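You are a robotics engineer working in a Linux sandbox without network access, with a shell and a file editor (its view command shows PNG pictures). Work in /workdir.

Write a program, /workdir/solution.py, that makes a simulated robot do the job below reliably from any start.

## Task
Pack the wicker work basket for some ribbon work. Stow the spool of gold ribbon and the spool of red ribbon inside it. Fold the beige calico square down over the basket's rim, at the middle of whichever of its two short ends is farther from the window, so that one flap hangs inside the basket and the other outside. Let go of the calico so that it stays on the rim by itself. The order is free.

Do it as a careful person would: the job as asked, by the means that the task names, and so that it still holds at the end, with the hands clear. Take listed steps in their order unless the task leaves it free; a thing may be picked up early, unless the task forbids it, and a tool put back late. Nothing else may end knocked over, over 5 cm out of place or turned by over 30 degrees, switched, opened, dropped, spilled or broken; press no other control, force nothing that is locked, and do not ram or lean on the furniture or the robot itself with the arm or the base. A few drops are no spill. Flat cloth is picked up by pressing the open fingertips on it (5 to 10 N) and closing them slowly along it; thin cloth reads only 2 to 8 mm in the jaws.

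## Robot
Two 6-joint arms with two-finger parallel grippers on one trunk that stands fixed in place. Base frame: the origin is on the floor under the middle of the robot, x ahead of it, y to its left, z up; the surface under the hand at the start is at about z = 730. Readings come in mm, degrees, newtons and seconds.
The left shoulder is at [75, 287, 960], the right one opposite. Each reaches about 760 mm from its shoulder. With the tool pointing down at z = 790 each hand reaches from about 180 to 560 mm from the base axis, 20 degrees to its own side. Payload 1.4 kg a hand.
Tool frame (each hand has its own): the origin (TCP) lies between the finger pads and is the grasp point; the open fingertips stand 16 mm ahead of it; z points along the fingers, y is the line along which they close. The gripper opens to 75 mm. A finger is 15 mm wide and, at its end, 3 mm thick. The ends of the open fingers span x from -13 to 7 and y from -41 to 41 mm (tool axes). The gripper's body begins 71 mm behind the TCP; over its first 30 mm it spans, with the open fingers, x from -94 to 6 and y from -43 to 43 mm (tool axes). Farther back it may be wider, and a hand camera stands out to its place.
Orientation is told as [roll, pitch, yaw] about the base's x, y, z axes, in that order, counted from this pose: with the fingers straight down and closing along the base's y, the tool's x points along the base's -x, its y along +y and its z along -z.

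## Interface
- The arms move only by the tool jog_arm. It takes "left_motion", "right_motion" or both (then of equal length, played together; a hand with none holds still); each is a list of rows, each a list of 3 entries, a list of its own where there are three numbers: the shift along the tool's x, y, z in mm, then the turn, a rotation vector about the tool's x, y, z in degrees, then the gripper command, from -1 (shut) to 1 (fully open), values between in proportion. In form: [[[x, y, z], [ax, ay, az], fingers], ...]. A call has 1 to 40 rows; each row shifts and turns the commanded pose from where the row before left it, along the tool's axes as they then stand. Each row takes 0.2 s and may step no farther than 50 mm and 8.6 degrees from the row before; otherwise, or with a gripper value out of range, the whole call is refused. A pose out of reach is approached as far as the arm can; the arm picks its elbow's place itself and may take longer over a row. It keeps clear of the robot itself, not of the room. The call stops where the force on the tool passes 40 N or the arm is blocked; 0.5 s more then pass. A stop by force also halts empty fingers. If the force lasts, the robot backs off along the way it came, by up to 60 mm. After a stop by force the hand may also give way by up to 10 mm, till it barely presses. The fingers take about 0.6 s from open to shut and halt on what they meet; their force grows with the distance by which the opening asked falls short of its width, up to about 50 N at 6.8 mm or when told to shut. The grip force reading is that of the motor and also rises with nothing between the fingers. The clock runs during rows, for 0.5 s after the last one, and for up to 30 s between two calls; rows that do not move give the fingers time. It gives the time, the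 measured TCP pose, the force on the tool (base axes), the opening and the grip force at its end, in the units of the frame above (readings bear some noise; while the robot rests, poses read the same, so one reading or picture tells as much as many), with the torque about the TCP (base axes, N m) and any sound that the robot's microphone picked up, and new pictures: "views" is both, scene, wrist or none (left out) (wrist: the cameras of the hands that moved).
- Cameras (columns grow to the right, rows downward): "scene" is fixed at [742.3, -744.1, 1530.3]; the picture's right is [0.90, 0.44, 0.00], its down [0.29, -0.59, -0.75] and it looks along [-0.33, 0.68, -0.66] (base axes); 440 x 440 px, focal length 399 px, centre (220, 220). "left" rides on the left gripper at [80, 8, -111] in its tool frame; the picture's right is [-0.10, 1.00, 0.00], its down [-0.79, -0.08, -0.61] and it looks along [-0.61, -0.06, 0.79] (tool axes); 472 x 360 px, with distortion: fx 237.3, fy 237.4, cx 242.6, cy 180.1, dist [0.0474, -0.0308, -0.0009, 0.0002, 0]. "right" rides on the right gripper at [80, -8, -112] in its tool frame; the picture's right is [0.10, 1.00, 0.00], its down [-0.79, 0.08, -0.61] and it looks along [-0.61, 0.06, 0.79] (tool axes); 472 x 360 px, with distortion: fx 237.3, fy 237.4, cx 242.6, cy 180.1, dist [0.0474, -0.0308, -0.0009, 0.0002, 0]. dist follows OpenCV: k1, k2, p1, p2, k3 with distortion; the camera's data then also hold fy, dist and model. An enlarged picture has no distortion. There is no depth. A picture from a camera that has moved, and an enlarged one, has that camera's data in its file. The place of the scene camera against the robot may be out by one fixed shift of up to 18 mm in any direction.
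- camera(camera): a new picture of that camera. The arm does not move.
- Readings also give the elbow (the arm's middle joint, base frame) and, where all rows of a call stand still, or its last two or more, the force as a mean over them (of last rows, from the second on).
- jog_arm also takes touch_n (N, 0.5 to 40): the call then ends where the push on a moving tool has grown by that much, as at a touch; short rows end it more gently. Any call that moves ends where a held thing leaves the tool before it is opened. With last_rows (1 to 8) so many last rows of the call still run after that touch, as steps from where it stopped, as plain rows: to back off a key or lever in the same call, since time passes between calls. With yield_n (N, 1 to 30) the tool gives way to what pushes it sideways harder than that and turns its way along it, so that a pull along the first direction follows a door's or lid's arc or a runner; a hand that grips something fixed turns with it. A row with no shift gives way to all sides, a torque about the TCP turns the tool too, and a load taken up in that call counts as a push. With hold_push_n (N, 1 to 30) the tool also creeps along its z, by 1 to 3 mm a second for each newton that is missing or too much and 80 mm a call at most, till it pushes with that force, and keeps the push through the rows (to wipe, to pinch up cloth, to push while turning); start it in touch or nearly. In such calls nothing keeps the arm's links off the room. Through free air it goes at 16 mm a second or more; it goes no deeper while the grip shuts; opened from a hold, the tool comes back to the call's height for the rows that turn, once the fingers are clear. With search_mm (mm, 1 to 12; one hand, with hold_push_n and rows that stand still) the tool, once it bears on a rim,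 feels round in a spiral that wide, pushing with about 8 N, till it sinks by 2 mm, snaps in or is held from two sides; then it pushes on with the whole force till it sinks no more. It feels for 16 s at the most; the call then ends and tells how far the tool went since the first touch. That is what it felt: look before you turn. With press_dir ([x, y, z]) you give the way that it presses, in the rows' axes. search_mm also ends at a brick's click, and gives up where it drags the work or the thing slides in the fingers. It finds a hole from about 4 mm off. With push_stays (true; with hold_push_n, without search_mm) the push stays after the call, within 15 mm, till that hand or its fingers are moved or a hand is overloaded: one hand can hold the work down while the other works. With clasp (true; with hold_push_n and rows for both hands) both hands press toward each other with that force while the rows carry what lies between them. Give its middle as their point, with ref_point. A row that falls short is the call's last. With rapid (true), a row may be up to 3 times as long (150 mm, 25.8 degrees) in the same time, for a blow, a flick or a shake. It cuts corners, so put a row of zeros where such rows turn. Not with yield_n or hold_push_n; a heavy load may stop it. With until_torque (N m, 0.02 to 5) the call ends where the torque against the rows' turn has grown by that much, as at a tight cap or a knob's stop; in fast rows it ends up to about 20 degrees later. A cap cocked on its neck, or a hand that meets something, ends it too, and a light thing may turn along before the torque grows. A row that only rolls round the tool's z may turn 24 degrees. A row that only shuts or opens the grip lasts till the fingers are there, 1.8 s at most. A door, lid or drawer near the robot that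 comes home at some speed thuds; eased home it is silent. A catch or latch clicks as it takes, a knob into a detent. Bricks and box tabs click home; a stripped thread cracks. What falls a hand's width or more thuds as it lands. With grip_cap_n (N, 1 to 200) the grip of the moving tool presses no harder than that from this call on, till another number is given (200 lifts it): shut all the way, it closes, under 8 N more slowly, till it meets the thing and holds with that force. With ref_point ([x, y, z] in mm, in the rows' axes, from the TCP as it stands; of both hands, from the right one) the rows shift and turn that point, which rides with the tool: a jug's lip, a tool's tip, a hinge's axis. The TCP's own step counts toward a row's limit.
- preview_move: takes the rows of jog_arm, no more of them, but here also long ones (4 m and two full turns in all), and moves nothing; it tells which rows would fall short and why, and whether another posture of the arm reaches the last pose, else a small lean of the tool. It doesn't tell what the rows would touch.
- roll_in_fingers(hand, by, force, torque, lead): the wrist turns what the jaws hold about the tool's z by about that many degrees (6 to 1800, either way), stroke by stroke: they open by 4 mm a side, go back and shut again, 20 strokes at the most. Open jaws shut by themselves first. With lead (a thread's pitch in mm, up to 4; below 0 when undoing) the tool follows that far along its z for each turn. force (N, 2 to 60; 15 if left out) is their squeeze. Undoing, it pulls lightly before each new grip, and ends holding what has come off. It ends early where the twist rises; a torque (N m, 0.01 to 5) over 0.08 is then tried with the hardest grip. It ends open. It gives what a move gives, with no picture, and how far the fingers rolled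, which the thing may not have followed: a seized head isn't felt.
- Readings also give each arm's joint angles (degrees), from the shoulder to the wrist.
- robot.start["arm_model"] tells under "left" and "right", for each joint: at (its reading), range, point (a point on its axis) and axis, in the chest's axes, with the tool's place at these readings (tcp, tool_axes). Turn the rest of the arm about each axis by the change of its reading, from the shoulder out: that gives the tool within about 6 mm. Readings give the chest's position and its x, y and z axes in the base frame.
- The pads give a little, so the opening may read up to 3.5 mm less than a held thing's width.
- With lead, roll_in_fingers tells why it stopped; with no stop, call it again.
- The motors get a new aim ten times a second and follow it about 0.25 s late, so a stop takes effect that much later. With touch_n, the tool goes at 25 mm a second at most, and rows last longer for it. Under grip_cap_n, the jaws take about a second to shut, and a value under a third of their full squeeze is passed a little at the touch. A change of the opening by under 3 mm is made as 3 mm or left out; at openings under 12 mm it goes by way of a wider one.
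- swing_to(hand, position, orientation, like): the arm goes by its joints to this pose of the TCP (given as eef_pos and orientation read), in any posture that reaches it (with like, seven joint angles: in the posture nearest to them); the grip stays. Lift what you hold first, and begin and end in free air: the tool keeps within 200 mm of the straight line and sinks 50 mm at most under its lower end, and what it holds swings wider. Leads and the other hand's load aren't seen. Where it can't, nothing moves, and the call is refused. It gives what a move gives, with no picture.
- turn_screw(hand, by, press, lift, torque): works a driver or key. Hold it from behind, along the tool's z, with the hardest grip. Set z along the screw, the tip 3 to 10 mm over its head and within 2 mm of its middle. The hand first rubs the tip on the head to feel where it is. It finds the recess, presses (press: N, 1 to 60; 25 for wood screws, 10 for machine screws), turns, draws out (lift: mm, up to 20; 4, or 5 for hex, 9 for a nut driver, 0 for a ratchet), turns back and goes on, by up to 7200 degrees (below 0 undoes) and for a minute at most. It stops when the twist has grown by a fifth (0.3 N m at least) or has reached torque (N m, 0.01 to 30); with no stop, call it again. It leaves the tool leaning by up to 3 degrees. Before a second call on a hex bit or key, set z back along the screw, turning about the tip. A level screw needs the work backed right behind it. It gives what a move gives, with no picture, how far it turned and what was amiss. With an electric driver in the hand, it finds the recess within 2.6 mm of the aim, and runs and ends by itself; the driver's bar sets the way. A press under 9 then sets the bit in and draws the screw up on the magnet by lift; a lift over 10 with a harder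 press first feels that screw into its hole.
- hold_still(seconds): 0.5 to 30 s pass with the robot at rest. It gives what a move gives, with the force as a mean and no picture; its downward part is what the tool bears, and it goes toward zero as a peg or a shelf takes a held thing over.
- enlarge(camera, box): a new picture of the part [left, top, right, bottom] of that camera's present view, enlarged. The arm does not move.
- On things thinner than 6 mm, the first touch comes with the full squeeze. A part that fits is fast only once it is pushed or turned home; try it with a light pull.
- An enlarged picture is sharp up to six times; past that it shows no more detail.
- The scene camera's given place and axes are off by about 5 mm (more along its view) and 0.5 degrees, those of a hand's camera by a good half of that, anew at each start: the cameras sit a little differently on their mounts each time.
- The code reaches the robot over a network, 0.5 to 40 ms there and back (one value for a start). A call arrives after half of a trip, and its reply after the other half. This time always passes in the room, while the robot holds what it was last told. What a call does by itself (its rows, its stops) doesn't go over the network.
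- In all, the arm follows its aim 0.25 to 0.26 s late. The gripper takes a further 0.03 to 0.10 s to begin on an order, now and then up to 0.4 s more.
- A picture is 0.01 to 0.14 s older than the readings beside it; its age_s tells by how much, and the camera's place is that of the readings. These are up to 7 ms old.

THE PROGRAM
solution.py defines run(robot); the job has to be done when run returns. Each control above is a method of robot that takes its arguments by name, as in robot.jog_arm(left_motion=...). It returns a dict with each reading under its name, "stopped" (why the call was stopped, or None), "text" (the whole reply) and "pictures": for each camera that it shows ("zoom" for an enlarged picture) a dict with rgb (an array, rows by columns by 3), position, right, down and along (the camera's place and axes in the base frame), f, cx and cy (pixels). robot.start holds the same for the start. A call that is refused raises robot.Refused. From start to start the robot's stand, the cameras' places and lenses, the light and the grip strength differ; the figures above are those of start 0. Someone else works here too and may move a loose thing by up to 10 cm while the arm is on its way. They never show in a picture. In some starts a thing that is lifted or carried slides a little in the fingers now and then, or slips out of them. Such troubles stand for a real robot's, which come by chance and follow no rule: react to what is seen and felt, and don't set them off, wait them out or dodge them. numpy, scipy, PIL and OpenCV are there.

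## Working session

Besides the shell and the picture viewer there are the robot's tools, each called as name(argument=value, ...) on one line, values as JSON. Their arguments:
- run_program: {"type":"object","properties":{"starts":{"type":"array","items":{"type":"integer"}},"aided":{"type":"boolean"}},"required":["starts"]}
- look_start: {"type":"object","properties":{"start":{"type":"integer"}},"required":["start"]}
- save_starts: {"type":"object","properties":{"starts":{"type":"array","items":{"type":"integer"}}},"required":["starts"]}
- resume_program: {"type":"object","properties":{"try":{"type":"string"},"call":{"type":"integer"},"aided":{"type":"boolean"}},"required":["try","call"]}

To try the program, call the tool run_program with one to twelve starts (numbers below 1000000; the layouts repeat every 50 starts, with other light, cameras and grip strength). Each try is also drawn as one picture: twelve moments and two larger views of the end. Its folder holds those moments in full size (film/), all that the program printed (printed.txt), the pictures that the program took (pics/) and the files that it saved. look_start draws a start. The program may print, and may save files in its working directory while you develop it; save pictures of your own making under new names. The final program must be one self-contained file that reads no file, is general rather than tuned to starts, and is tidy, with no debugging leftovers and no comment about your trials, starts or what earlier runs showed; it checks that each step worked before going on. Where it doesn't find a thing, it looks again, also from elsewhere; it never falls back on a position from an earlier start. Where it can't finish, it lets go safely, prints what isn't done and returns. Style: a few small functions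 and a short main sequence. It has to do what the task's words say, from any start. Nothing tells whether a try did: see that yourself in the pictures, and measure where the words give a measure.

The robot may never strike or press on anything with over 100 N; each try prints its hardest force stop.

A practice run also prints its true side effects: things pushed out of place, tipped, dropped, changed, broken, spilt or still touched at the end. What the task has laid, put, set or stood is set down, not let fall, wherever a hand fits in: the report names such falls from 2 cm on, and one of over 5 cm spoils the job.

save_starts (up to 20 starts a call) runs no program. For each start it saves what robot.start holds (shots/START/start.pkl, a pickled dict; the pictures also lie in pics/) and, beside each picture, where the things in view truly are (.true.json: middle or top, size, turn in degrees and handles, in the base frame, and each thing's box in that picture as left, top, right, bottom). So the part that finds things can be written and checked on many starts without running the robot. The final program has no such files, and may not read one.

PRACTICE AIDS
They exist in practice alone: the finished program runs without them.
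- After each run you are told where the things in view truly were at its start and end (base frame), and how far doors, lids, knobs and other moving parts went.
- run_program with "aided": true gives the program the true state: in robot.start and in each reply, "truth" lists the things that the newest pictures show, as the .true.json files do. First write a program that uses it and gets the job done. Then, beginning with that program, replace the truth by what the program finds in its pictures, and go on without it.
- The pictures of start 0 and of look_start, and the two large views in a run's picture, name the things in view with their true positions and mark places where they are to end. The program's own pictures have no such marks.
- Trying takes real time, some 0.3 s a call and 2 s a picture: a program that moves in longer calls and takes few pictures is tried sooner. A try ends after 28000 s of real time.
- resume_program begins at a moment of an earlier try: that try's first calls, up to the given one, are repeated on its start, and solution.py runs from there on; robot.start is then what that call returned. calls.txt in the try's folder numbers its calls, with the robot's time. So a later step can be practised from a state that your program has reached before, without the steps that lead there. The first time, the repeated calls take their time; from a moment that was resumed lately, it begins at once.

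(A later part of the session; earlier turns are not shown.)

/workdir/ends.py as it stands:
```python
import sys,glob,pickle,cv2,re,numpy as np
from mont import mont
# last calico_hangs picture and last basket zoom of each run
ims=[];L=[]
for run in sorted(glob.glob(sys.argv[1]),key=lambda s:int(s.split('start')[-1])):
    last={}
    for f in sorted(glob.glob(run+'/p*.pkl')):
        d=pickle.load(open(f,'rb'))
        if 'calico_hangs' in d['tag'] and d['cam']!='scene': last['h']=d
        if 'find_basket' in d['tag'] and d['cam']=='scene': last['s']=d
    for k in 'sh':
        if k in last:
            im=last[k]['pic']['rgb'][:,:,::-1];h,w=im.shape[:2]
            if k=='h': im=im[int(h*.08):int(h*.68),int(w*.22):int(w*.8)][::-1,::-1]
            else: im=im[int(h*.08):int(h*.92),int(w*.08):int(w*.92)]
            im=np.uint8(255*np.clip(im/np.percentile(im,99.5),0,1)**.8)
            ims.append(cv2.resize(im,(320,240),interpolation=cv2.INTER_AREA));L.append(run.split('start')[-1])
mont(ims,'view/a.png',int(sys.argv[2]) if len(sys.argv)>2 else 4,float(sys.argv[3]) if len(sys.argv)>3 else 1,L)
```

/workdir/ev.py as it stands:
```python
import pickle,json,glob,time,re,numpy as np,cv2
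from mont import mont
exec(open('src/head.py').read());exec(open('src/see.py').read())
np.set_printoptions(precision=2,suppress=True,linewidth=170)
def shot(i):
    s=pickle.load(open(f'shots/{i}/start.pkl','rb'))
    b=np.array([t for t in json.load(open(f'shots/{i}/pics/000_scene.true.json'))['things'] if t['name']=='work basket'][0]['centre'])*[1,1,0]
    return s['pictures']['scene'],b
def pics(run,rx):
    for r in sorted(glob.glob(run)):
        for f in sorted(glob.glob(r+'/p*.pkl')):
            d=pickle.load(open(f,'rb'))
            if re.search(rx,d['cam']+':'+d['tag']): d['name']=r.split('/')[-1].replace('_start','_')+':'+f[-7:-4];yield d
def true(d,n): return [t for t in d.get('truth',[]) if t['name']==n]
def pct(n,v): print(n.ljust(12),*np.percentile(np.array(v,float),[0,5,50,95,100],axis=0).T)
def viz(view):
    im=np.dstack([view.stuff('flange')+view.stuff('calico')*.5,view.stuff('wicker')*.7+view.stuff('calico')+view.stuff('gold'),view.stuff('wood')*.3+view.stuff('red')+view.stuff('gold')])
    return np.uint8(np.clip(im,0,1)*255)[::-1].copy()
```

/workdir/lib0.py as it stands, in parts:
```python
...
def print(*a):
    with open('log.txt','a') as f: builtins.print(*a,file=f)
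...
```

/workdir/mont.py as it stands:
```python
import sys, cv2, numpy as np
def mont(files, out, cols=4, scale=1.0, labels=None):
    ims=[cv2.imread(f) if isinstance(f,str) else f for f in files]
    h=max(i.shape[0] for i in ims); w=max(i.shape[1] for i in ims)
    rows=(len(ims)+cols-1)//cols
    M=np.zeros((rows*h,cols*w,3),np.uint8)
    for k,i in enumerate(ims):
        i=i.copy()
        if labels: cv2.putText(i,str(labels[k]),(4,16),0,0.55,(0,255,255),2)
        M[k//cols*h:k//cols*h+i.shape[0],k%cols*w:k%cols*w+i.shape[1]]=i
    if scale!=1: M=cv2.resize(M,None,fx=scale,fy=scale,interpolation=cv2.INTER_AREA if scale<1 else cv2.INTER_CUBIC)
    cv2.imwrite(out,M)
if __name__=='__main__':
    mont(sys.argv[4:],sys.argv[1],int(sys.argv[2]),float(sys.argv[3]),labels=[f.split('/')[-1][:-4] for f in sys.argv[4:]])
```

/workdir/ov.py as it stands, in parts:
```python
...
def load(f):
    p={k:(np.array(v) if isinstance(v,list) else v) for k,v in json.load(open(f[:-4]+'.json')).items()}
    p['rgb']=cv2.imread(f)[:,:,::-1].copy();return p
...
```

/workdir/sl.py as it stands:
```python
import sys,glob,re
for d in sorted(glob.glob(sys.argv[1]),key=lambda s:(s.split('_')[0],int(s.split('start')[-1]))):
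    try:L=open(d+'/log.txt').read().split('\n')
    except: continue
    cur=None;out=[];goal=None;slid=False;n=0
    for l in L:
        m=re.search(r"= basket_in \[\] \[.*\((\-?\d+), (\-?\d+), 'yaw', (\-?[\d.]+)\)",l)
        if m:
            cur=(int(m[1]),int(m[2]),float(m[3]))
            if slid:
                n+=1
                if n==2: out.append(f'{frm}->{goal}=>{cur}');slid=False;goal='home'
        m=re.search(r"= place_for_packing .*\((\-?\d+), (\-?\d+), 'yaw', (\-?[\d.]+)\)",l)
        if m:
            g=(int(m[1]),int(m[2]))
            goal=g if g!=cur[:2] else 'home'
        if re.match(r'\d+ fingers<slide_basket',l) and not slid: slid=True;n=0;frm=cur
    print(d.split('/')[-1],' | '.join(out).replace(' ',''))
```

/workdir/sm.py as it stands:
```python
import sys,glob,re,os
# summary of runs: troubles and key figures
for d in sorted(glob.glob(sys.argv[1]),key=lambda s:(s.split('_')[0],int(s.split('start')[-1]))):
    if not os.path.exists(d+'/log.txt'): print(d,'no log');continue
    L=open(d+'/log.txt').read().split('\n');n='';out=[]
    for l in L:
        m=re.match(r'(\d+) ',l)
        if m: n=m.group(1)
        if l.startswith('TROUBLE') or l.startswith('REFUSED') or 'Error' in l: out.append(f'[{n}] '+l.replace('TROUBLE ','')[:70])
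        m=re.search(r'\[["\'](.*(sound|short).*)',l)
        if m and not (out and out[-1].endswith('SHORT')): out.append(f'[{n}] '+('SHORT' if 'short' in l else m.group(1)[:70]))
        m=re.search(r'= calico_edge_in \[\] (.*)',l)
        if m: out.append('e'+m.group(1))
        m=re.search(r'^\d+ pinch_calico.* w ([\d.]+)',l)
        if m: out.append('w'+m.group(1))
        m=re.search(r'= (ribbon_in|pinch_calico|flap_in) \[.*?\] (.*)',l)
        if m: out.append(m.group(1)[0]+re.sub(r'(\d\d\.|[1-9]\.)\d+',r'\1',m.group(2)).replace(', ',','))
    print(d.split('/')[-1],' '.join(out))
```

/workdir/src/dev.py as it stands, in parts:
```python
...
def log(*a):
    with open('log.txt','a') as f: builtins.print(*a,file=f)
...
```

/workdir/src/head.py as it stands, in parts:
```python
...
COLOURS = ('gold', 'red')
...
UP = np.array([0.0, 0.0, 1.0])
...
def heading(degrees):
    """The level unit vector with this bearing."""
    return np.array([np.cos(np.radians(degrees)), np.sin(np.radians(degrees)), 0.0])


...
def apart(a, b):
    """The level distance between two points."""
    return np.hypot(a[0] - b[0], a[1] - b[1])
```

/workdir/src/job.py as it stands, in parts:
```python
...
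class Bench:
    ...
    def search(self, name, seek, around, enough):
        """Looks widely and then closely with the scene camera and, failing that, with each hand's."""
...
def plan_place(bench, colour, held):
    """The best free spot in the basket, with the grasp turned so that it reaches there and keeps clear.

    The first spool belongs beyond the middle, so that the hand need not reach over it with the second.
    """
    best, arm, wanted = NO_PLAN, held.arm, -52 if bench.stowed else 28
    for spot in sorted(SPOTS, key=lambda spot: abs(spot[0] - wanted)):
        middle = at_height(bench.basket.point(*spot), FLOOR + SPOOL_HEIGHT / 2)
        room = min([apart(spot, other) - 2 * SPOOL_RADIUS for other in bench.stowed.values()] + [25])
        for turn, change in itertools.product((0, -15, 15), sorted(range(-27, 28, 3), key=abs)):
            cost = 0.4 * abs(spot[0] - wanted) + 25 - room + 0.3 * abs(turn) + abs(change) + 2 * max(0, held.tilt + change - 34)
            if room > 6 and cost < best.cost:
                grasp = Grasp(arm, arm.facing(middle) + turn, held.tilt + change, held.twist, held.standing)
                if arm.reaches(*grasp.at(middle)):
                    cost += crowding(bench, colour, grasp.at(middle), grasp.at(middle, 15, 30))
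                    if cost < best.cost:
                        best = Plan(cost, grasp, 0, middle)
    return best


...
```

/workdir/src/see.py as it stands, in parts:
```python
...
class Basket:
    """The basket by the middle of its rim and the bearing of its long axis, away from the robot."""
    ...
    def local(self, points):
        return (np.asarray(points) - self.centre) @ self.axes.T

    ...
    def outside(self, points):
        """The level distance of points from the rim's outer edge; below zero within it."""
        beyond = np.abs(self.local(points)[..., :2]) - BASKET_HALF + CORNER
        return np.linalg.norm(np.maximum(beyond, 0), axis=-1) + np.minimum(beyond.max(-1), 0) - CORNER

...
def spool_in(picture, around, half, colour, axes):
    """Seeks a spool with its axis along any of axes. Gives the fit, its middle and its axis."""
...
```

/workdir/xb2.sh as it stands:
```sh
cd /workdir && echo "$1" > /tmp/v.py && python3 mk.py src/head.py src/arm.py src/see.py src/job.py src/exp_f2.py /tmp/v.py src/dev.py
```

```bash
cd /workdir && python3 sm.py 'runs/029_*' | cut -c1-330; python3 sl.py 'runs/029_*'; python3 ends.py 'runs/029_*' 4 0.9
```

```text
029_start29 e51 e45 w1.7 e50 p160 f114. r[0.827,-2.] r[0.909,-2.] f94.
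029_start37 e52 e45 w1.5 e53 p163 f116. r[0.759,-6.] r[0.921,-4.] f84.
029_start38 e48 w1.4 e52 p162 f150. r[0.862,0.0] r[0.91,-2.] f156.
029_start39 e56 e46 w1.5 e38 p148 f118. r[0.833,-2.] r[0.948,-2.] f114.
029_start40 e51 e45 w1.9 e48 p158 f100. r[0.834,0.0] r[0.895,-2.] f84.
029_start41 e52 e45 w1.5 e67 p177 f146. r[0.747,-8.] r[0.937,-2.] f126.
029_start42 e51 e45 w1.7 e63 p173 f100. r[0.806,-2.] r[0.891,-2.] f100.
029_start43 e49 e46 w1.4 e37 p147 f124. r[0.809,-4.] r[0.918,0.0] f132.
029_start29 (657,163,0.2)->(439,163)=>(440,167,1.2)|(439,167,0.5)->home=>(659,169,3.1)
029_start37 (602,157,1.0)->(442,183)=>(446,204,2.5)|(446,205,2.7)->home=>(599,160,7.5)
029_start38 (708,120,-0.8)->(468,124)=>(475,120,-2.3)|(475,122,-1.9)->home=>(707,111,-5.3)
029_start39 (654,163,-1.0)->(454,166)=>(457,193,2.0)|(457,194,1.9)->home=>(663,145,4.4)
029_start40 (660,67,0.6)->(440,79)=>(441,84,1.7)|(441,84,1.7)->home=>(665,68,1.0)
029_start41 (604,169,-0.0)->(485,198)=>(485,216,2.9)|(485,215,3.1)->home=>(600,186,8.2)
029_start42 (699,111,-0.0)->(462,123)=>(468,126,5.1)|(457,126,7.1)->home=>(690,126,2.7)
029_start43 (652,161,-1.3)->(633,191)=>(632,199,-3.7)|(631,199,-4.0)->home=>(649,162,-4.6)
```

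View /workdir/view/a.png

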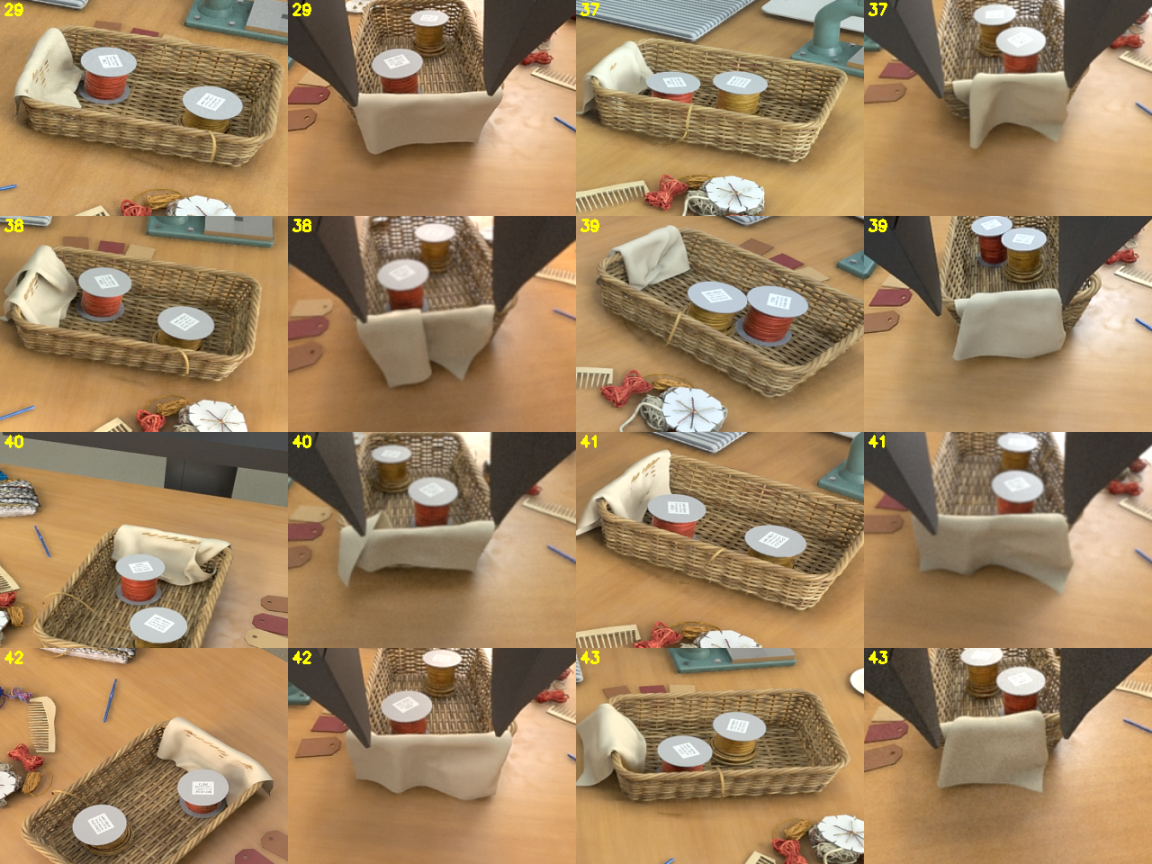

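```bash
cd /workdir && cat > pe.py <<'E'
from ev import *
import sys
rows=[]
for r in sorted(glob.glob(sys.argv[1]),key=lambda s:(s.split('_')[0],int(s.split('start')[-1]))):
    b=plan=None;out=[]
    for l in open(r+'/log.txt'):
        m=re.search(r"= basket_in \[\] \[.*\((\-?\d+), (\-?\d+), 'yaw', (\-?[\d.]+)\)",l)
        if m: b=Basket([int(m[1]),int(m[2])],float(m[3]))
        m=re.search(r"= plan_place .*\('(\w+)', .*\[([\d.\-]+), ([\d.\-]+), 774",l)
        if m: plan=b.local([float(m[2]),float(m[3]),774])[:2];side=m[1][0]
        m=re.search(r"pic (\d+) (left|right) picture<place_spool",l)
        if m and plan is not None:
            d=pickle.load(open(f'{r}/p{int(m[1]):03d}.pkl','rb'));tb=true(d,'work basket')
            if not tb: continue
            B=Basket(tb[0]['centre'],tb[0].get('turn',tb[0].get('turn_deg',tb[0].get('yaw',b.yaw))))
            loc=min((B.local(t['centre'])[:2] for t in true(d,'ribbon spool')),key=lambda v:apart(v,plan))
            out.append(f'{side}{np.int32(plan.round())}{np.int32((loc-plan).round())}');rows.append(loc-plan)
    print(r[5:],*out)
pct('err',rows)
E
python3 pe.py 'runs/02[034]_*'; python3 - <<'E'
import pickle,glob
d=pickle.load(open(sorted(glob.glob('/workdir/runs/029_start39/p*.pkl'))[34],'rb'))
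print([t for t in d['truth'] if 'basket' in t['name']])
E
grep "pick_spool \[\|fingers<place_spool\|flange_in" runs/029_start39/log.txt | tail -8 | cut -c1-140
```

```text
020_start2 r[-52  29][  0 -14] r[ 15 -27][-5  9]
020_start3 l[ 16 -28][-10  19] l[-51  29][-11  11]
020_start15 l[ 15 -28][17 -8] r[-51  29][-12   6]
020_start19 l[-52  29][13 11] l[ 16 -28][-4  1]
020_start21 l[ 15 -28][16 12] l[-51  28][7 3]
020_start22 r[ 16 -28][ -5 -13] r[-52  28][-7  0]
020_start23 l[-51  28][2 3]
020_start24 r[-51  29][ 22 -10] r[ 61 -27][-10 -12]
023_start2 r[ 16 -28][-13   8] r[-52  28][-5 12]
023_start19 r[-51 -27][ 24 -12]
023_start23 r[ 16 -28][ 9 11] r[-52   0][-2  5]
023_start24 r[-52  29][12  3] r[ 16 -27][0 1]
023_start25 r[ 16 -27][ 4 -3] r[-52  28][10 -7]
023_start26 r[ 16 -28][ 16 -17] r[-52  29][11 -1]
023_start27 l[ 16 -28][ -6 -10] l[-51  28][ -2 -10]
023_start28 r[ 15 -27][6 7] r[-52   1][2 4]
024_start19 r[ 13 -27][ 14 -17] r[-52  29][7 1]
024_start23 r[ 13 -28][-2 10] r[-67  28][-2 10]
024_start29 r[ 12 -27][5 3]
024_start30 r[ 13 -28][ 14 -17] r[-67  29][5 3]
024_start31 r[28 29][-3 -3] r[-51 -28][-5 -6]
024_start32 l[ 28 -28][-6 -9] r[-68 -27][-6  3]
err          [-12.58 -11.27   0.38  16.75  24.  ] [-17.32 -16.62   0.93  11.5   18.91]
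[{'name': 'work basket', 'centre': [463.0, 184.0, 775.0], 'size': [300.0, 200.0, 90.0], 'yaw': 2.0, 'tilt': 0, 'foot_top_z': [730.0, 820.0]}]
      = pick_spool ['gold'] [('right', 23, 32, 0, True), [-1.3, 2.5, -1.0]]
98 fingers<place_spool<stow_spool<attempt r t 130.6 n 3 [414.2, 157.7, 793.7] [0.4, -30.1, 67.0] F [0.8, -0.2, 2.7] w 75.0 0.0 q [50, 62, 0,
      = flange_in [] [0.654, [421.6, 169.4, 814.0]]
      = flange_in [] [0.786, [597.6, 3.3, 809.6]]
      = flange_in [] [0.797, [597.6, 3.5, 809.1]]
      = pick_spool ['red'] [('left', -19, 38, 0, True), [9.6, -12.5, 9.1]]
128 fingers<place_spool<stow_spool<attempt l t 168.2 n 3 [511.8, 210.4, 806.0] [0.0, -35.1, 5.4] F [0.0, -0.1, 1.3] w 74.8 0.0 q [13, 32, 0,
      = flange_in [] [0.86, [515.5, 209.7, 817.4]]
```

```bash
cd /workdir && cat > tr.py <<'E'
from ev import *
import sys
for r in sorted(glob.glob(sys.argv[1]),key=lambda s:(s.split('_')[0],int(s.split('start')[-1]))):
    last=None;out=[]
    for f in sorted(glob.glob(r+'/p*.pkl')):
        d=pickle.load(open(f,'rb'));tb=true(d,'work basket');sp=true(d,'ribbon spool')
        if tb and len(sp)==2:
            B=Basket(tb[0]['centre'],tb[0]['yaw'])
            cur=[np.int32(B.local(t['centre'])[:2].round()).tolist()+([t['tilt']] if t.get('tilt',0)>3 else []) for t in sp if B.outside(np.array(t['centre']))<0]
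            if cur and (last is None or len(cur)!=len(last) or max(apart(a,b) for a,b in zip(cur,last))>5): out.append(f"{f[-7:-4]}:{cur}".replace(' ',''));last=cur
    print(r[5:],*out)
E
python3 tr.py 'runs/029_*'; grep -n "place_spool" runs/029_start39/log.txt | cut -c1-150 | tail -22
```

```text
029_start29 037:[[15,-27,4]] 038:[[19,-23]] 047:[[19,-23],[-71,23,4]] 048:[[19,-23],[-60,31]] 052:[[74,-23],[-62,30]]
029_start37 037:[[14,13]] 038:[[21,19]] 047:[[21,19],[-56,-26]] 048:[[21,19],[-54,-21]] 052:[[23,13],[-54,-22]]
029_start38 036:[[27,-23,8]] 046:[[24,-25],[-58,20,10]] 047:[[24,-25],[-48,35]] 051:[[64,-28],[-49,34]]
029_start39 037:[[-41,-15,4]] 047:[[-41,-11],[38,25]] 048:[[-41,-11],[46,28]] 052:[[-6,-20],[46,28]]
029_start40 037:[[27,36]] 038:[[34,41]] 047:[[34,41],[-53,-30]] 048:[[34,41],[-53,-20]] 052:[[65,41],[-53,-21]]
029_start41 037:[[25,-28]] 038:[[32,-23]] 047:[[32,-23],[-67,-26,9]] 052:[[60,-31],[-67,-22]]
029_start42 037:[[8,-14]] 038:[[14,-13]] 047:[[14,-13],[-74,33,12]] 048:[[10,-14],[-70,38]] 052:[[67,-20],[-70,37]]
029_start43 037:[[16,15]] 038:[[27,15]] 047:[[27,15],[-59,-38]] 048:[[27,15],[-54,-36]]
139:93 move<arrive<place_spool<stow_spool r t 124.9 n 8 [417.9, 164.4, 824.7] [0.5, -33.2, 67.1] F [-1.0, -1.0, 0.3] w 67.3 13.4 q [50, 59, 0, 54, 34,
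140:94 move<arrive<place_spool<stow_spool r t 126.6 n 5 [424.0, 167.3, 801.4] [-0.5, -32.7, 67.3] F [-8.2, -11.4, 1.3] w 67.3 13.7 q [50, 63, 0, 52, 3
141:95 move<arrive<place_spool<stow_spool r t 127.5 n 2 [426.2, 169.8, 801.5] [-0.9, -33.8, 67.4] F [6.7, 5.8, 2.7] w 67.3 13.8 q [50, 62, 0, 53, 30, 
142:96 move<arrive<place_spool<stow_spool r t 128.4 n 2 [425.4, 169.0, 801.2] [-0.9, -33.9, 67.5] F [4.7, 6.0, 3.1] w 67.3 14.2 q [50, 62, 0, 54, 30, 
143:97 move<arrive<place_spool<stow_spool r t 129.3 n 2 [423.4, 167.3, 800.6] [-0.8, -33.4, 67.4] F [2.3, 1.9, 2.7] w 67.3 13.8 q [50, 62, 0, 54, 30, 
144:98 fingers<place_spool<stow_spool<attempt r t 130.6 n 3 [414.2, 157.7, 793.7] [0.4, -30.1, 67.0] F [0.8, -0.2, 2.7] w 75.0 0.0 q [50, 62, 0, 54, 3
145:99 move<place_spool<stow_spool<attempt r t 133.3 n 11 [397.3, 124.9, 862.7] [1.6, -29.0, 66.3] F [2.2, 2.7, -1.4] w 75.0 0.1 q [49, 49, 0, 63, 40,
146:100    pic 38 right picture<place_spool<stow_spool<attempt
148:101 move<park<place_spool<stow_spool r t 134.8 n 4 [392.6, 118.2, 924.8] [1.8, -28.3, 66.1] F [-2.2, -0.8, -3.5] w 75.0 0.1 q [49, 46, 0, 53, 53, 
149:102 move<travel<park<place_spool r t 139.3 n 20 [195.9, -547.0, 994.3] [1.6, -0.6, -19.8] F [0.7, 1.3, -0.5] w 75.0 0.0 q [-56, 10, 0, 90, 80, 88,
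179:121    pic 46 scene scene<bare_share<_bs2<check_basket<place_spool
181:122 move<arrive<place_spool<stow_spool l t 161.9 n 12 [505.1, 206.3, 925.6] [-0.9, -35.3, 5.4] F [1.0, 0.4, -0.6] w 66.8 14.6 q [14, 20, 0, 97, 28
182:123 move<arrive<place_spool<stow_spool l t 162.6 n 1 [506.1, 209.8, 925.4] [-0.3, -35.5, 5.6] F [1.2, -1.6, 0.9] w 66.8 13.8 q [13, 20, 0, 97, 28,
183:124    pic 47 scene scene<bare_share<_bs2<check_basket<place_spool
185:125 move<arrive<place_spool<stow_spool l t 164.7 n 8 [513.8, 211.7, 839.8] [-0.3, -35.7, 5.7] F [0.1, -0.5, 2.0] w 66.8 13.7 q [13, 28, 0, 106, 10
186:126 move<arrive<place_spool<stow_spool l t 165.4 n 1 [511.8, 212.0, 833.8] [0.0, -35.1, 5.5] F [-0.1, -0.5, 0.4] w 66.8 13.8 q [13, 29, 0, 106, 10
187:127 move<arrive<place_spool<stow_spool l t 166.9 n 5 [511.9, 210.5, 805.9] [0.0, -35.1, 5.4] F [0.3, 0.3, 2.3] w 66.8 13.5 q [13, 32, 0, 108, 5, 1
188:128 fingers<place_spool<stow_spool<attempt l t 168.2 n 3 [511.8, 210.4, 806.0] [0.0, -35.1, 5.4] F [0.0, -0.1, 1.3] w 74.8 0.0 q [13, 32, 0, 108, 
189:129 move<place_spool<stow_spool<attempt l t 171.0 n 11 [475.2, 206.7, 887.4] [-0.1, -34.9, 4.8] F [7.2, -1.3, -0.9] w 74.8 0.0 q [15, 17, 0, 110, 
190:130    pic 48 left picture<place_spool<stow_spool<attempt
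192:131 move<park<place_spool<stow_spool l t 172.2 n 3 [469.3, 208.1, 925.6] [0.3, -34.2, 4.6] F [0.8, 0.4, -2.0] w 74.8 0.1 q [15, 13, 0, 105, 28, 10
193:132 move<travel<park<place_spool l t 175.2 n 12 [192.3, 543.7, 1000.6] [-0.3, -1.1, 20.3] F [-2.2, -5.9, -4.6] w 74.8 0.1 q [-56, 8, 0, 91, 80, 89
```

```bash
cd /workdir && python3 - <<'E'
p='src/job.py';s=open(p).read()
def rep(a,b):
    global s
    assert s.count(a)==1,(s.count(a),a)
    s=s.replace(a,b)
rep("for other in bench.stowed.values()] + [25])","for other in bench.stowed.values()] + [28])")
rep("+ 25 - room +","+ 1.5 * (28 - room) +")
rep("if room > 6 and","if room > 12 and")
open(p,'w').write(s)
E
cat > ev19.py <<'E'
from ev import *
import sys
AX=[UP]+[heading(a) for a in range(0,180,10)]
for r in sorted(glob.glob(sys.argv[1]),key=lambda s:(s.split('_')[0],int(s.split('start')[-1]))):
    ds=[d for d in pics(r,'scene.*find_basket<return_basket')][:2]
    if len(ds)<2: continue
    out=[]
    for col in COLOURS:
        tr=[np.array(t['centre']) for t in true(ds[1],'ribbon spool')]
        a=spool_in(ds[0]['pic'],[560,-100,765],450,col,AX);b=spool_in(ds[1]['pic'],a[1],260,col,AX)
        out.append(f"{col} {a[0]:.2f} {b[0]:.2f} z{b[2][2]:.0f} {min([apart(b[1],t) for t in tr]+[999]):.0f}")
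    print(r[5:],*out,np.int32(ds[0]['pic']['position']))
E
python3 ev19.py 'runs/02[49]_*'
```

```text
024_start19 gold 0.15 0.12 z1 44 red 0.68 0.66 z1 46 [ 797 -671 1503]
024_start23 gold 0.43 0.79 z1 6 red 0.33 0.72 z1 9 [ 921  362 1506]
024_start29 gold 0.71 0.59 z1 7 red 0.75 0.83 z1 9 [ 745 -585 1573]
024_start30 gold 0.12 0.12 z1 9 red 0.71 0.74 z1 8 [ 837 -717 1437]
024_start31 gold 0.56 0.79 z1 14 red 0.38 0.59 z1 14 [1046  159 1494]
024_start32 gold 0.39 0.41 z1 3 red 0.53 0.14 z0 228 [ 168 -545 1615]
029_start29 gold 0.75 0.63 z1 8 red 0.65 0.67 z1 6 [ 745 -585 1573]
029_start37 gold 0.77 0.68 z1 22 red 0.53 0.18 z0 354 [1061 -897 1539]
029_start38 gold 0.68 0.61 z1 7 red 0.66 0.70 z1 9 [ 661 -620 1625]
029_start39 gold 0.61 0.62 z1 45 red 0.61 0.90 z1 44 [1010 -492 1451]
029_start40 gold 0.50 0.78 z1 31 red 0.41 0.68 z1 36 [1139  186 1352]
029_start41 gold 0.59 0.50 z1 6 red 0.58 0.49 z1 8 [1017 -801 1686]
029_start42 gold 0.50 0.77 z1 7 red 0.42 0.74 z1 9 [ 844  374 1563]
029_start43 gold 0.72 0.64 z1 17 red 0.46 0.39 z1 17 [ 347 -564 1639]
```

```bash
cd /workdir && wc -l src/*.py && cat b.sh && cat src/head.py src/arm.py
```

```text
   85 src/aided1.py
   90 src/aided2.py
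  139 src/arm.py
   57 src/dev.py
   39 src/dev0.py
   45 src/exp_f2.py
   33 src/exp_fold.py
   29 src/exp_lie.py
   44 src/exp_pinch.py
   51 src/head.py
  524 src/job.py
   18 src/lab1.py
   83 src/lab2.py
  276 src/see.py
 1513 total
cd /workdir && python3 mk.py src/head.py src/arm.py src/see.py src/job.py src/dev.py && python3 -c "import ast;ast.parse(open('solution.py').read())" && echo built
"""Pack the work basket: hang the calico over its rim and stow the two spools of ribbon.

The left hand hangs the calico and then draws the basket into the right hand's reach by its rim.
The spools are taken by their top flanges and stood in it, and the basket is slid back to its place.
"""
import collections
import copy
import itertools

import cv2
import numpy as np
from scipy.optimize import minimize
from scipy.spatial.transform import Rotation

# Lengths are in mm and angles in degrees, in the base frame.
TABLE = 730.0
RIM = TABLE + 90
FLOOR = TABLE + 9
BASKET_HALF = np.array([150.0, 100.0])
CORNER = 36.0
RIM_LINE = 143.0
COLOURS = ('gold', 'red')
SPOOL_RADIUS, SPOOL_HEIGHT = 34.5, 70.0
CALICO_SIDE = 195.0
JAWS = 75.0

WORK_AREA = np.array([560.0, 0.0, TABLE])
UP = np.array([0.0, 0.0, 1.0])


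class Trouble(Exception):
    """A step went wrong."""


def heading(degrees):
    """The level unit vector with this bearing."""
    return np.array([np.cos(np.radians(degrees)), np.sin(np.radians(degrees)), 0.0])


def bearing(vector):
    return np.degrees(np.arctan2(vector[1], vector[0]))


def at_height(point, z):
    return np.array([point[0], point[1], z], float)


def apart(a, b):
    """The level distance between two points."""
    return np.hypot(a[0] - b[0], a[1] - b[1])


# ---------------------------------------------------------------- moving

FINGERS_DOWN = np.diag([-1.0, 1.0, -1.0])


def attitude(toward, tilt, twist=0.0):
    """Tool axes: the fingers lean from straight down toward a bearing, twisted about themselves."""
    return Rotation.from_euler('ZYZ', [toward, -tilt, twist], degrees=True).as_matrix() @ FINGERS_DOWN


class Arm:
    """One arm, moved through poses: pairs of a position and the tool's axes."""

    def __init__(self, robot, side):
        self.robot, self.side, self.state = robot, side, robot.start
        self.sign = 1 if side == 'left' else -1
        self.shoulder = np.array([60.0, 300.0 * self.sign, 960.0])
        self.opening = JAWS
        self.way_back = []  # poses that return what the hand carries to where it lay

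    @property
    def pos(self):
        return np.array(self.state[self.side + '_eef_pos'])

    @property
    def axes(self):
        angles = self.state[self.side + '_orientation']
        return Rotation.from_euler('xyz', angles, degrees=True).as_matrix() @ FINGERS_DOWN

    @property
    def width(self):
        return self.state[self.side + '_gripper_width']

    def facing(self, point):
        return bearing(point - self.shoulder)

    def reaches(self, point, axes):
        """Whether the pose leaves the elbow well bent and the wrist short of its stop."""
        wrist = point + axes @ [-44.5, 0, -240.5] - self.shoulder
        out = np.hypot(wrist[0], wrist[1])
        span = np.hypot(out - 20, wrist[2])
        if not 120 < span < 488:
            return False
        forearm = np.arctan2(wrist[2], out - 20) - np.arccos((span ** 2 + 252 ** 2 - 264 ** 2) / (2 * 252 * span))
        lean = np.arctan2(axes[:2, 2] @ wrist[:2] / out, -axes[2, 2])
        return np.degrees(forearm - lean) < 8

    def least_tilt(self, point, toward, twist=0.0, tilt=0.0):
        """The least lean, from tilt on, at which the point is in reach; 90 if it never is."""
        return next((t for t in np.arange(tilt, 75) if self.reaches(point, attitude(toward, t, twist))), 90)

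    def pose(self, point, toward, twist=0.0, tilt=0.0):
        """A pose at the point that leans by tilt, or by as much more as the reach needs."""
        tilt = self.least_tilt(point, toward, twist, tilt)
        if tilt == 90:
            raise Trouble(f'it is out of reach of the {self.side} arm')
        return point, attitude(toward, tilt, twist)

    def near(self, point, axes):
        """The pose with these axes, drawn in toward the shoulder as far as the reach needs."""
        drawn_in = (point - back * heading(self.facing(point)) for back in range(0, 500, 3))
        return next((p for p in drawn_in if self.reaches(p, axes)), point), axes

    def play(self, steps, **options):
        """Runs steps of a shift and a turn in the tool's axes and an opening."""
        rows = [[list(map(float, shift)), list(map(float, turn)), float(2 * opening / JAWS - 1)]
                for shift, turn, opening in steps]
        for i in range(0, len(rows), 40):
            self.state = self.robot.jog_arm(**{self.side + '_motion': rows[i:i + 40]}, **options)
            if self.state['stopped']:
                raise Trouble(self.state['stopped'])

    def move(self, *poses, step=15.0):
        """Goes along straight lines through the poses, by at most step a row."""
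        steps, pos, axes = [], self.pos, self.axes
        for goal, goal_axes in poses:
            turn = Rotation.from_matrix(axes.T @ goal_axes).as_rotvec(degrees=True)
            count = int(max(np.linalg.norm(goal - pos) / step, np.linalg.norm(turn) / min(8, step / 3))) + 1
            for _ in range(count):
                steps.append((axes.T @ (goal - pos) / count, turn / count, self.opening))
                axes = axes @ Rotation.from_rotvec(turn / count, degrees=True).as_matrix()
            pos = goal
        self.play(steps)

    def arrive(self, *poses, step=10.0, within=3.0):
        """Like move, and then takes out what the soft joints have left over. Gives what is still left."""
        self.move(*poses, step=step)
        for _ in range(3):
            if np.linalg.norm(self.pos - poses[-1][0]) > within:
                self.move(poses[-1], step=8)
        return np.linalg.norm(self.pos - poses[-1][0])

    def travel(self, pose):
        """Goes to a pose high over the table and round the shoulder."""
        poses = [pose]
        if abs(self.facing(self.pos) - self.facing(pose[0])) > 45:
            halfway = Rotation.from_matrix([self.axes, pose[1]]).mean().as_matrix()
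            way = heading((self.facing(self.pos) + self.facing(pose[0])) / 2)
            poses.insert(0, (at_height(self.shoulder + 320 * way, 990), halfway))
        self.move(*poses, step=40)

    def fingers(self, opening, rows=2, **options):
        """Sets the jaws and gives them some rows' time, with the tool standing still."""
        self.opening = opening
        self.play([(np.zeros(3), np.zeros(3), opening)] * rows, **options)

    def park(self):
        """Rises and swings out to the side, clear of the work and of the scene camera's view."""
        if self.pos[2] < RIM + 90:
            self.move(self.near(at_height(self.pos, RIM + 110), self.axes), step=20)
        self.opening = JAWS
        rest = at_height(self.shoulder + 280 * heading(62 * self.sign), 1000)
        if np.linalg.norm(self.pos - rest) > 30:
            self.travel((rest, attitude(20 * self.sign, 0)))

    def withdraw(self):
        """Sets down what the hand may still carry, lets go and parks."""
        way_back, self.way_back = self.way_back, []
        if way_back and self.width > 0.8 and 'left the tool' not in (self.state['stopped'] or ''):
            self.arrive(*way_back, within=6)
        if self.opening < 60:
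            self.fingers(JAWS)
        self.park()

    def picture(self):
        """The hand camera's whole view, without distortion."""
        rows, columns = self.robot.start['pictures'][self.side]['rgb'].shape[:2]
        return self.robot.enlarge(camera=self.side, box=[0, 0, columns, rows])['pictures']['zoom']

    def overview(self, point, _half):
        """Aims the hand camera at a point from well above and gives its picture."""
        toward = self.facing(point)
        out = np.clip(apart(point, self.shoulder) - 150, 280, 430)
        place = at_height(self.shoulder + out * heading(toward), 1020)
        tilt = np.degrees(np.arctan2(apart(point, self.shoulder) - out, place[2] - point[2])) - 12
        self.travel(self.near(place, attitude(toward, max(tilt, 0))))
        return self.picture()
```

```bash
cd /workdir && cat src/see.py
```

```text
# ---------------------------------------------------------------- reading pictures

def project(picture, points):
    """Pixels of base-frame points; those behind the camera fall far outside the picture."""
    rays = np.asarray(points) - picture['position']
    depth = np.maximum(rays @ picture['along'], 1e-3)
    return np.stack([picture['cx'] + picture['f'] * (rays @ picture['right']) / depth,
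                     picture['cy'] + picture['f'] * (rays @ picture['down']) / depth], -1)


def blur(image, sigma):
    return cv2.GaussianBlur(image, (0, 0), sigma)


def ramp(values, zero, one):
    return np.clip((values - zero) / (one - zero), 0, 1)


def tints(rgb):
    """Red over green, green over blue and brightness, as logarithms."""
    return np.log(rgb + 8) @ np.float32([[1, 0, 0], [-1, 1, 1], [0, -1, 0]])


def grain(brightness, sigma):
    return blur(np.abs(brightness - blur(brightness, sigma)), sigma)


def wood_tint(picture):
    """The table's tint in this picture: it stands in for the light and the camera's colour cast."""
    tint = tints(blur(np.float32(picture['rgb']), 1))
    wood = (tint[..., 0] > 0.12) & (tint[..., 1] > 0.28) & (grain(tint[..., 2], 3) < 0.02)
    return np.median(tint[wood], 0) if wood.sum() > 200 else np.float32([0.31, 0.52, 4.76])


class View:
    """A picture redrawn on a plane through a centre, with its colours told against the table's.

    The plane is level, unless the directions of its rows and columns are given.
    """

    def __init__(self, picture, centre, half, scale=2.0, axes=np.eye(3)[:2]):
        self.eye, self.centre = np.array(picture['position']), np.array(centre, float)
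        self.scale, self.axes = scale, np.array(axes)
        self.middle = int(half / scale)
        self.size = 2 * self.middle + 1
        self.points = self.place(np.dstack(np.meshgrid(np.arange(self.size), np.arange(self.size))))
        pixels = np.float32(project(picture, self.points))
        self.seen = ((pixels >= 0) & (pixels <= np.array(picture['rgb'].shape[1::-1]) - 1)).all(-1)
        rgb = cv2.remap(np.float32(picture['rgb']), np.clip(pixels, -1, 5000), None, cv2.INTER_LINEAR,
                        borderMode=cv2.BORDER_REPLICATE)
        self.grain = grain(tints(rgb)[..., 2], 3.5 / scale)
        self.wood = wood_tint(picture)
        self.tint = tints(blur(rgb, 0.8)) - self.wood

    def place(self, cells):
        """Base-frame points of cells of the view."""
        return self.centre + (np.asarray(cells, float) - self.middle) * self.scale @ self.axes

    def cells(self, points):
        """Where base-frame points, on the plane or off it, show in the view."""
        rays, normal = np.asarray(points) - self.eye, np.cross(*self.axes)
        depth = np.maximum(rays @ normal / ((self.centre - self.eye) @ normal), 1e-3)
        return (self.eye + rays / depth[..., None] - self.centre) @ self.axes.T / self.scale + self.middle

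    def silhouette(self, points):
        """The share of each cell that a convex body with these corners covers."""
        hull = cv2.convexHull(np.int32(np.clip(self.cells(points), -5000, 5000) * 16))
        return cv2.fillConvexPoly(np.zeros((self.size, self.size), np.uint8), hull, 255, cv2.LINE_AA, 4) / np.float32(255)

    def like(self, red, yellow, spread):
        """How well each cell has this tint, from 0 to 1."""
        distance = np.hypot(self.tint[..., 0] - red, 0.8 * (self.tint[..., 1] - yellow))
        return ramp(distance, 1.5 * spread, 0.75 * spread) * self.seen

    def stuff(self, name):
        """How well each cell looks like the named stuff, from 0 to 1."""
        red, yellow, bright = self.tint.transpose(2, 0, 1)
        return self.seen * {
            'wood': lambda: self.like(0, 0, 0.13) * ramp(self.grain, 0.09, 0.03),
            'wicker': lambda: self.like(-0.08, -0.08, 0.15) * ramp(self.grain, 0.03, 0.09),
            'calico': lambda: self.like(-0.26, -0.32, 0.09) * ramp(bright, -0.9, -0.6) * ramp(self.grain, 0.1, 0.05),
            'cloth': lambda: ramp(-red - yellow, 0.08, 0.2) * ramp(self.grain, 0.08, 0.04),
            'flange': lambda: np.maximum(self.like(-0.34, -0.51, 0.13), self.like(*-self.wood[:2], 0.1)) * ramp(bright, -0.8, -0.4),
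            'red': lambda: ramp(red - yellow, 0.3, 0.5) * ramp(red, 0.1, 0.25),
            'gold': lambda: ramp(yellow - red, 0.08, 0.2) * ramp(yellow, -0.05, 0.1),
        }[name]()


def best_fit(misfit, start, steps):
    """The parameters near start at which misfit is least."""
    simplex = np.vstack([start, start + np.diag(steps)])
    return minimize(misfit, start, method='Nelder-Mead',
                    options=dict(initial_simplex=simplex, xatol=0.2, fatol=np.inf)).x


def stamp(image, pattern):
    """The mean of the image under the pattern, for the pattern centred on every cell."""
    return cv2.filter2D(np.float32(image), -1, np.float32(pattern / (pattern.sum() + 1)), borderType=cv2.BORDER_CONSTANT)


def mean_under(image, pattern):
    return np.vdot(image, pattern) / (pattern.sum() + 1)


def largest_patch(mask):
    count, labels, stats, _ = cv2.connectedComponentsWithStats(mask)
    return labels == (1 + np.argmax(stats[1:, cv2.CC_STAT_AREA]) if count > 1 else -1)


def opened(mask, size):
    return cv2.morphologyEx(np.uint8(mask), cv2.MORPH_OPEN, np.ones((size, size)))


def peak(view, scores):
    row, column = np.unravel_index(np.argmax(scores), scores.shape)
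    return scores[row, column], view.place([column, row])


class Basket:
    """The basket by the middle of its rim and the bearing of its long axis, away from the robot."""

    def __init__(self, centre, yaw):
        self.centre, self.yaw = at_height(centre, RIM), (yaw + 90) % 180 - 90
        self.axes = np.array([heading(self.yaw), heading(self.yaw + 90), UP])

    def point(self, along, across=0.0, up=0.0):
        return self.centre + np.array([along, across, up]) @ self.axes

    def local(self, points):
        return (np.asarray(points) - self.centre) @ self.axes.T

    def toward(self, other, part):
        return Basket(self.centre + part * (other.centre - self.centre), self.yaw + part * (other.yaw - self.yaw))

    def outside(self, points):
        """The level distance of points from the rim's outer edge; below zero within it."""
        beyond = np.abs(self.local(points)[..., :2]) - BASKET_HALF + CORNER
        return np.linalg.norm(np.maximum(beyond, 0), axis=-1) + np.minimum(beyond.max(-1), 0) - CORNER

    def corners(self):
        turn = np.radians(np.arange(5, 360, 10))
        round_ = np.c_[np.cos(turn), np.sin(turn)]
        rings = [np.c_[np.sign(round_) * (BASKET_HALF - CORNER) + (CORNER - inset) * round_, 0 * turn + up]
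                 for inset, up in ((3, -1), (0, -7), (15, TABLE - RIM))]
        return self.centre + np.vstack(rings) @ self.axes


def basket_in(picture, around, half):
    """Fits the basket's outline to the wicker in a picture. Gives the fit, its centre and the basket."""
    view = View(picture, at_height(around, RIM), half)
    wicker, wood = view.stuff('wicker'), view.stuff('wood')
    evidence = wicker - wood
    trials = [(*peak(view, stamp(evidence, view.silhouette(Basket(view.centre, yaw).corners()))), yaw)
              for yaw in range(-90, 90, 15)]
    _, centre, yaw = max(trials, key=lambda trial: trial[0])
    fit = best_fit(lambda p: -np.vdot(evidence, view.silhouette(Basket(p[:2], p[2]).corners())),
                   np.r_[centre[:2], yaw], [10, 10, 6])
    basket = Basket(fit[:2], fit[2])
    return mean_under(wicker - 2 * wood, view.silhouette(basket.corners())), basket.centre, basket


def circle(centre, axis, radius):
    turn = np.radians(np.arange(0, 360, 15))[:, None]
    first = np.cross(axis, [0.6, 0, 0.8])
    first /= np.linalg.norm(first)
    return centre + radius * (np.cos(turn) * first + np.sin(turn) * np.cross(axis, first))


def spool_sketch(view, centre, axis):
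    """What shows of a spool's flanges, of its ribbon and of the ground round it."""
    toward = axis * np.sign(axis @ (view.eye - centre)) * SPOOL_HEIGHT / 2
    near, far = (view.silhouette(circle(centre + end, axis, SPOOL_RADIUS)) for end in (toward, -toward))
    ribbon = view.silhouette(np.vstack([circle(centre + end, axis, 26) for end in (toward, -toward)])) * (1 - near)
    whole = np.maximum(ribbon, np.maximum(near, far))
    around = cv2.dilate(whole, np.ones((11, 11))) - cv2.dilate(whole, np.ones((3, 3)))
    return np.maximum(near, 0.3 * far * (1 - ribbon)), ribbon, around


def spool_in(picture, around, half, colour, axes):
    """Seeks a spool with its axis along any of axes. Gives the fit, its middle and its axis."""
    view = View(picture, at_height(around, TABLE + SPOOL_HEIGHT / 2), half)
    grey, wound, wood = view.stuff('flange'), view.stuff(colour), view.stuff('wood')
    in_reach, trials = np.linalg.norm(view.points[..., :2], axis=-1) < 830, []
    for axis in axes:
        flanges, ribbon, ground = spool_sketch(view, view.centre, axis)
        if axis[2]:
            fits = stamp(grey, flanges) * np.sqrt(np.abs(stamp(wound, ribbon)))
        else:  # the end that shows may be the underside, which is card of the table's colour
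            fits = 0.8 * stamp(wound, ribbon) * (1 - stamp(wound + 0.2 * wood, flanges))
        trials.append((*peak(view, fits * in_reach * (1 - stamp(np.maximum(grey, wound), ground))), axis))
    return max(trials, key=lambda trial: trial[0])


def flange_in(picture, top):
    """Fits an ellipse to the edge of a spool's top near the given point. Gives how well, and its middle.

    Its width across the line of sight tells the distance, even if the camera is tipped.
    """
    view = View(picture, top, 115, scale=1.0)
    grey, colours = view.stuff('flange'), np.float32(view.tint * [1, 1, 0.4])
    near_by = view.silhouette(circle(view.centre, UP, 42))
    turn = np.radians(np.arange(0, 360, 10))[:, None]
    across, away = (wave(turn) * heading(bearing(top - view.eye) + a) for wave, a in ((np.cos, 90), (np.sin, 0)))
    ring = lambda p, out: at_height(p, top[2]) + (p[2] + out) * across + (p[3] + out) * away

    def edge(p):
        rings = np.float32(view.cells([ring(p, out * p[2] / SPOOL_RADIUS) for out in (-5, -2, 2)]))
        deep, inner, outer = cv2.remap(colours, rings, None, cv2.INTER_LINEAR)
        contrast = np.tanh(np.linalg.norm(outer - inner, axis=1) / 0.3) - np.tanh(np.linalg.norm(inner - deep, axis=1) / 0.3)
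        return contrast.mean() - 0.5 * (p[3] / p[2] - 1) ** 2

    def fit_from(size):
        radii = SPOOL_RADIUS * np.array([size, size ** 1.6])
        disc = [view.silhouette(ring(np.r_[top[:2], radii], out)) for out in (-3, 3, 11)]
        _, guess = peak(view, (stamp(grey, disc[0]) - 0.7 * stamp(grey, disc[2] - disc[1]) + 1) * near_by)
        return best_fit(lambda p: -edge(p), np.r_[guess[:2], radii], [2, 2, 1.5, 1.5])

    fit = max(map(fit_from, 1.09 ** np.arange(-4, 6)), key=edge)
    return edge(fit), view.eye + (at_height(fit, top[2]) - view.eye) * SPOOL_RADIUS / fit[2]


def spool_top_in(picture, around, colour):
    """Seeks a standing spool near a point. Gives how well its top fits and the top's middle."""
    fit, middle, _ = spool_in(picture, around, 140, colour, [UP])
    return flange_in(picture, at_height(middle, TABLE + SPOOL_HEIGHT)) if fit > 0.25 else (0, middle)


def calico_in(picture, around, half, basket):
    """The largest patch of calico on the table by the basket. Gives its share of the square, its middle and its points."""
    view = View(picture, at_height(around, TABLE), half)
    top = view.points[opened(view.stuff('wood') + view.stuff('wicker') > 0.5, 5) > 0]
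    if len(top) < 3:
        return 0, view.centre, top
    near_by = np.linalg.norm(view.points - basket.point(-300), axis=-1) < 330
    table = near_by & (view.silhouette(top) > 0.5) & (view.silhouette(basket.corners()) < 0.5)
    points = view.points[largest_patch(opened((view.stuff('calico') > 0.5) & table, 5))]
    return len(points) * (view.scale / CALICO_SIDE) ** 2, points.mean(0) if len(points) else view.centre, points


def ribbon_in(picture, middle, colour):
    """Seeks a spool's ribbon from the side. Gives how well it shows, and how far left of the middle."""
    left = heading(bearing(middle - picture['position']) + 90)
    view = View(picture, middle, 70, axes=(left, UP))
    fit, found = peak(view, stamp(view.stuff(colour), np.ones((17, 27))))
    return fit, (found - middle) @ left


def calico_edge_in(picture, spot, forward, aside):
    """How far ahead of a spot the calico gives way to bare table, on a strip so far to the left of it."""
    view = View(picture, spot, 140, scale=1.0)
    ahead, left = np.arange(-40, 100), np.cross(UP, forward)
    strip = spot + ahead[:, None, None] * forward + (aside + np.arange(-15, 15, 3))[:, None] * left
    warmth = cv2.remap(view.tint[..., 0] + view.tint[..., 1], np.float32(view.cells(strip)), None, cv2.INTER_LINEAR).mean(1)
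    rise = np.convolve(warmth, [1, 1, 1, 0, 0, 0, -1, -1, -1], 'valid') / 3
    return ahead[4 + np.argmax(rise > max(0.15, 0.7 * rise.max()))] + 2 if rise.max() > 0.15 else None


def flap_in(picture, basket):
    """How long the calico looks on the outside of the basket's near wall, at its middle."""
    view = View(picture, basket.point(-BASKET_HALF[0], 0, -70), 130, axes=(basket.axes[1], UP))
    strip = (view.stuff('cloth') * (view.tint[..., 2] > -1.2))[:, view.middle - 20:view.middle + 21]
    return view.scale * np.sum(strip.mean(1) > 0.3)


def window_in(picture):
    """The largest busy patch on the plain walls above the horizon. Gives its share of the picture and its bearing."""
    rgb = np.float32(picture['rgb'])
    columns, rows = np.meshgrid(np.arange(rgb.shape[1]) - picture['cx'], np.arange(rgb.shape[0]) - picture['cy'])
    rays = np.dstack([columns, rows, 0 * rows + picture['f']]) @ [picture[key] for key in ('right', 'down', 'along')]
    brightness = tints(blur(rgb, 1))[..., 2]
    busy = grain(brightness, 4)
    fingers = cv2.dilate(opened(brightness < np.median(brightness) - 0.8, 7), np.ones((21, 21)))
    window = largest_patch(opened((busy > 2 * np.percentile(busy, 30) + 0.006) & (rays[..., 2] > 0) & (fingers == 0), 35))
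    return window.mean(), bearing(rays[window].sum(0))
```

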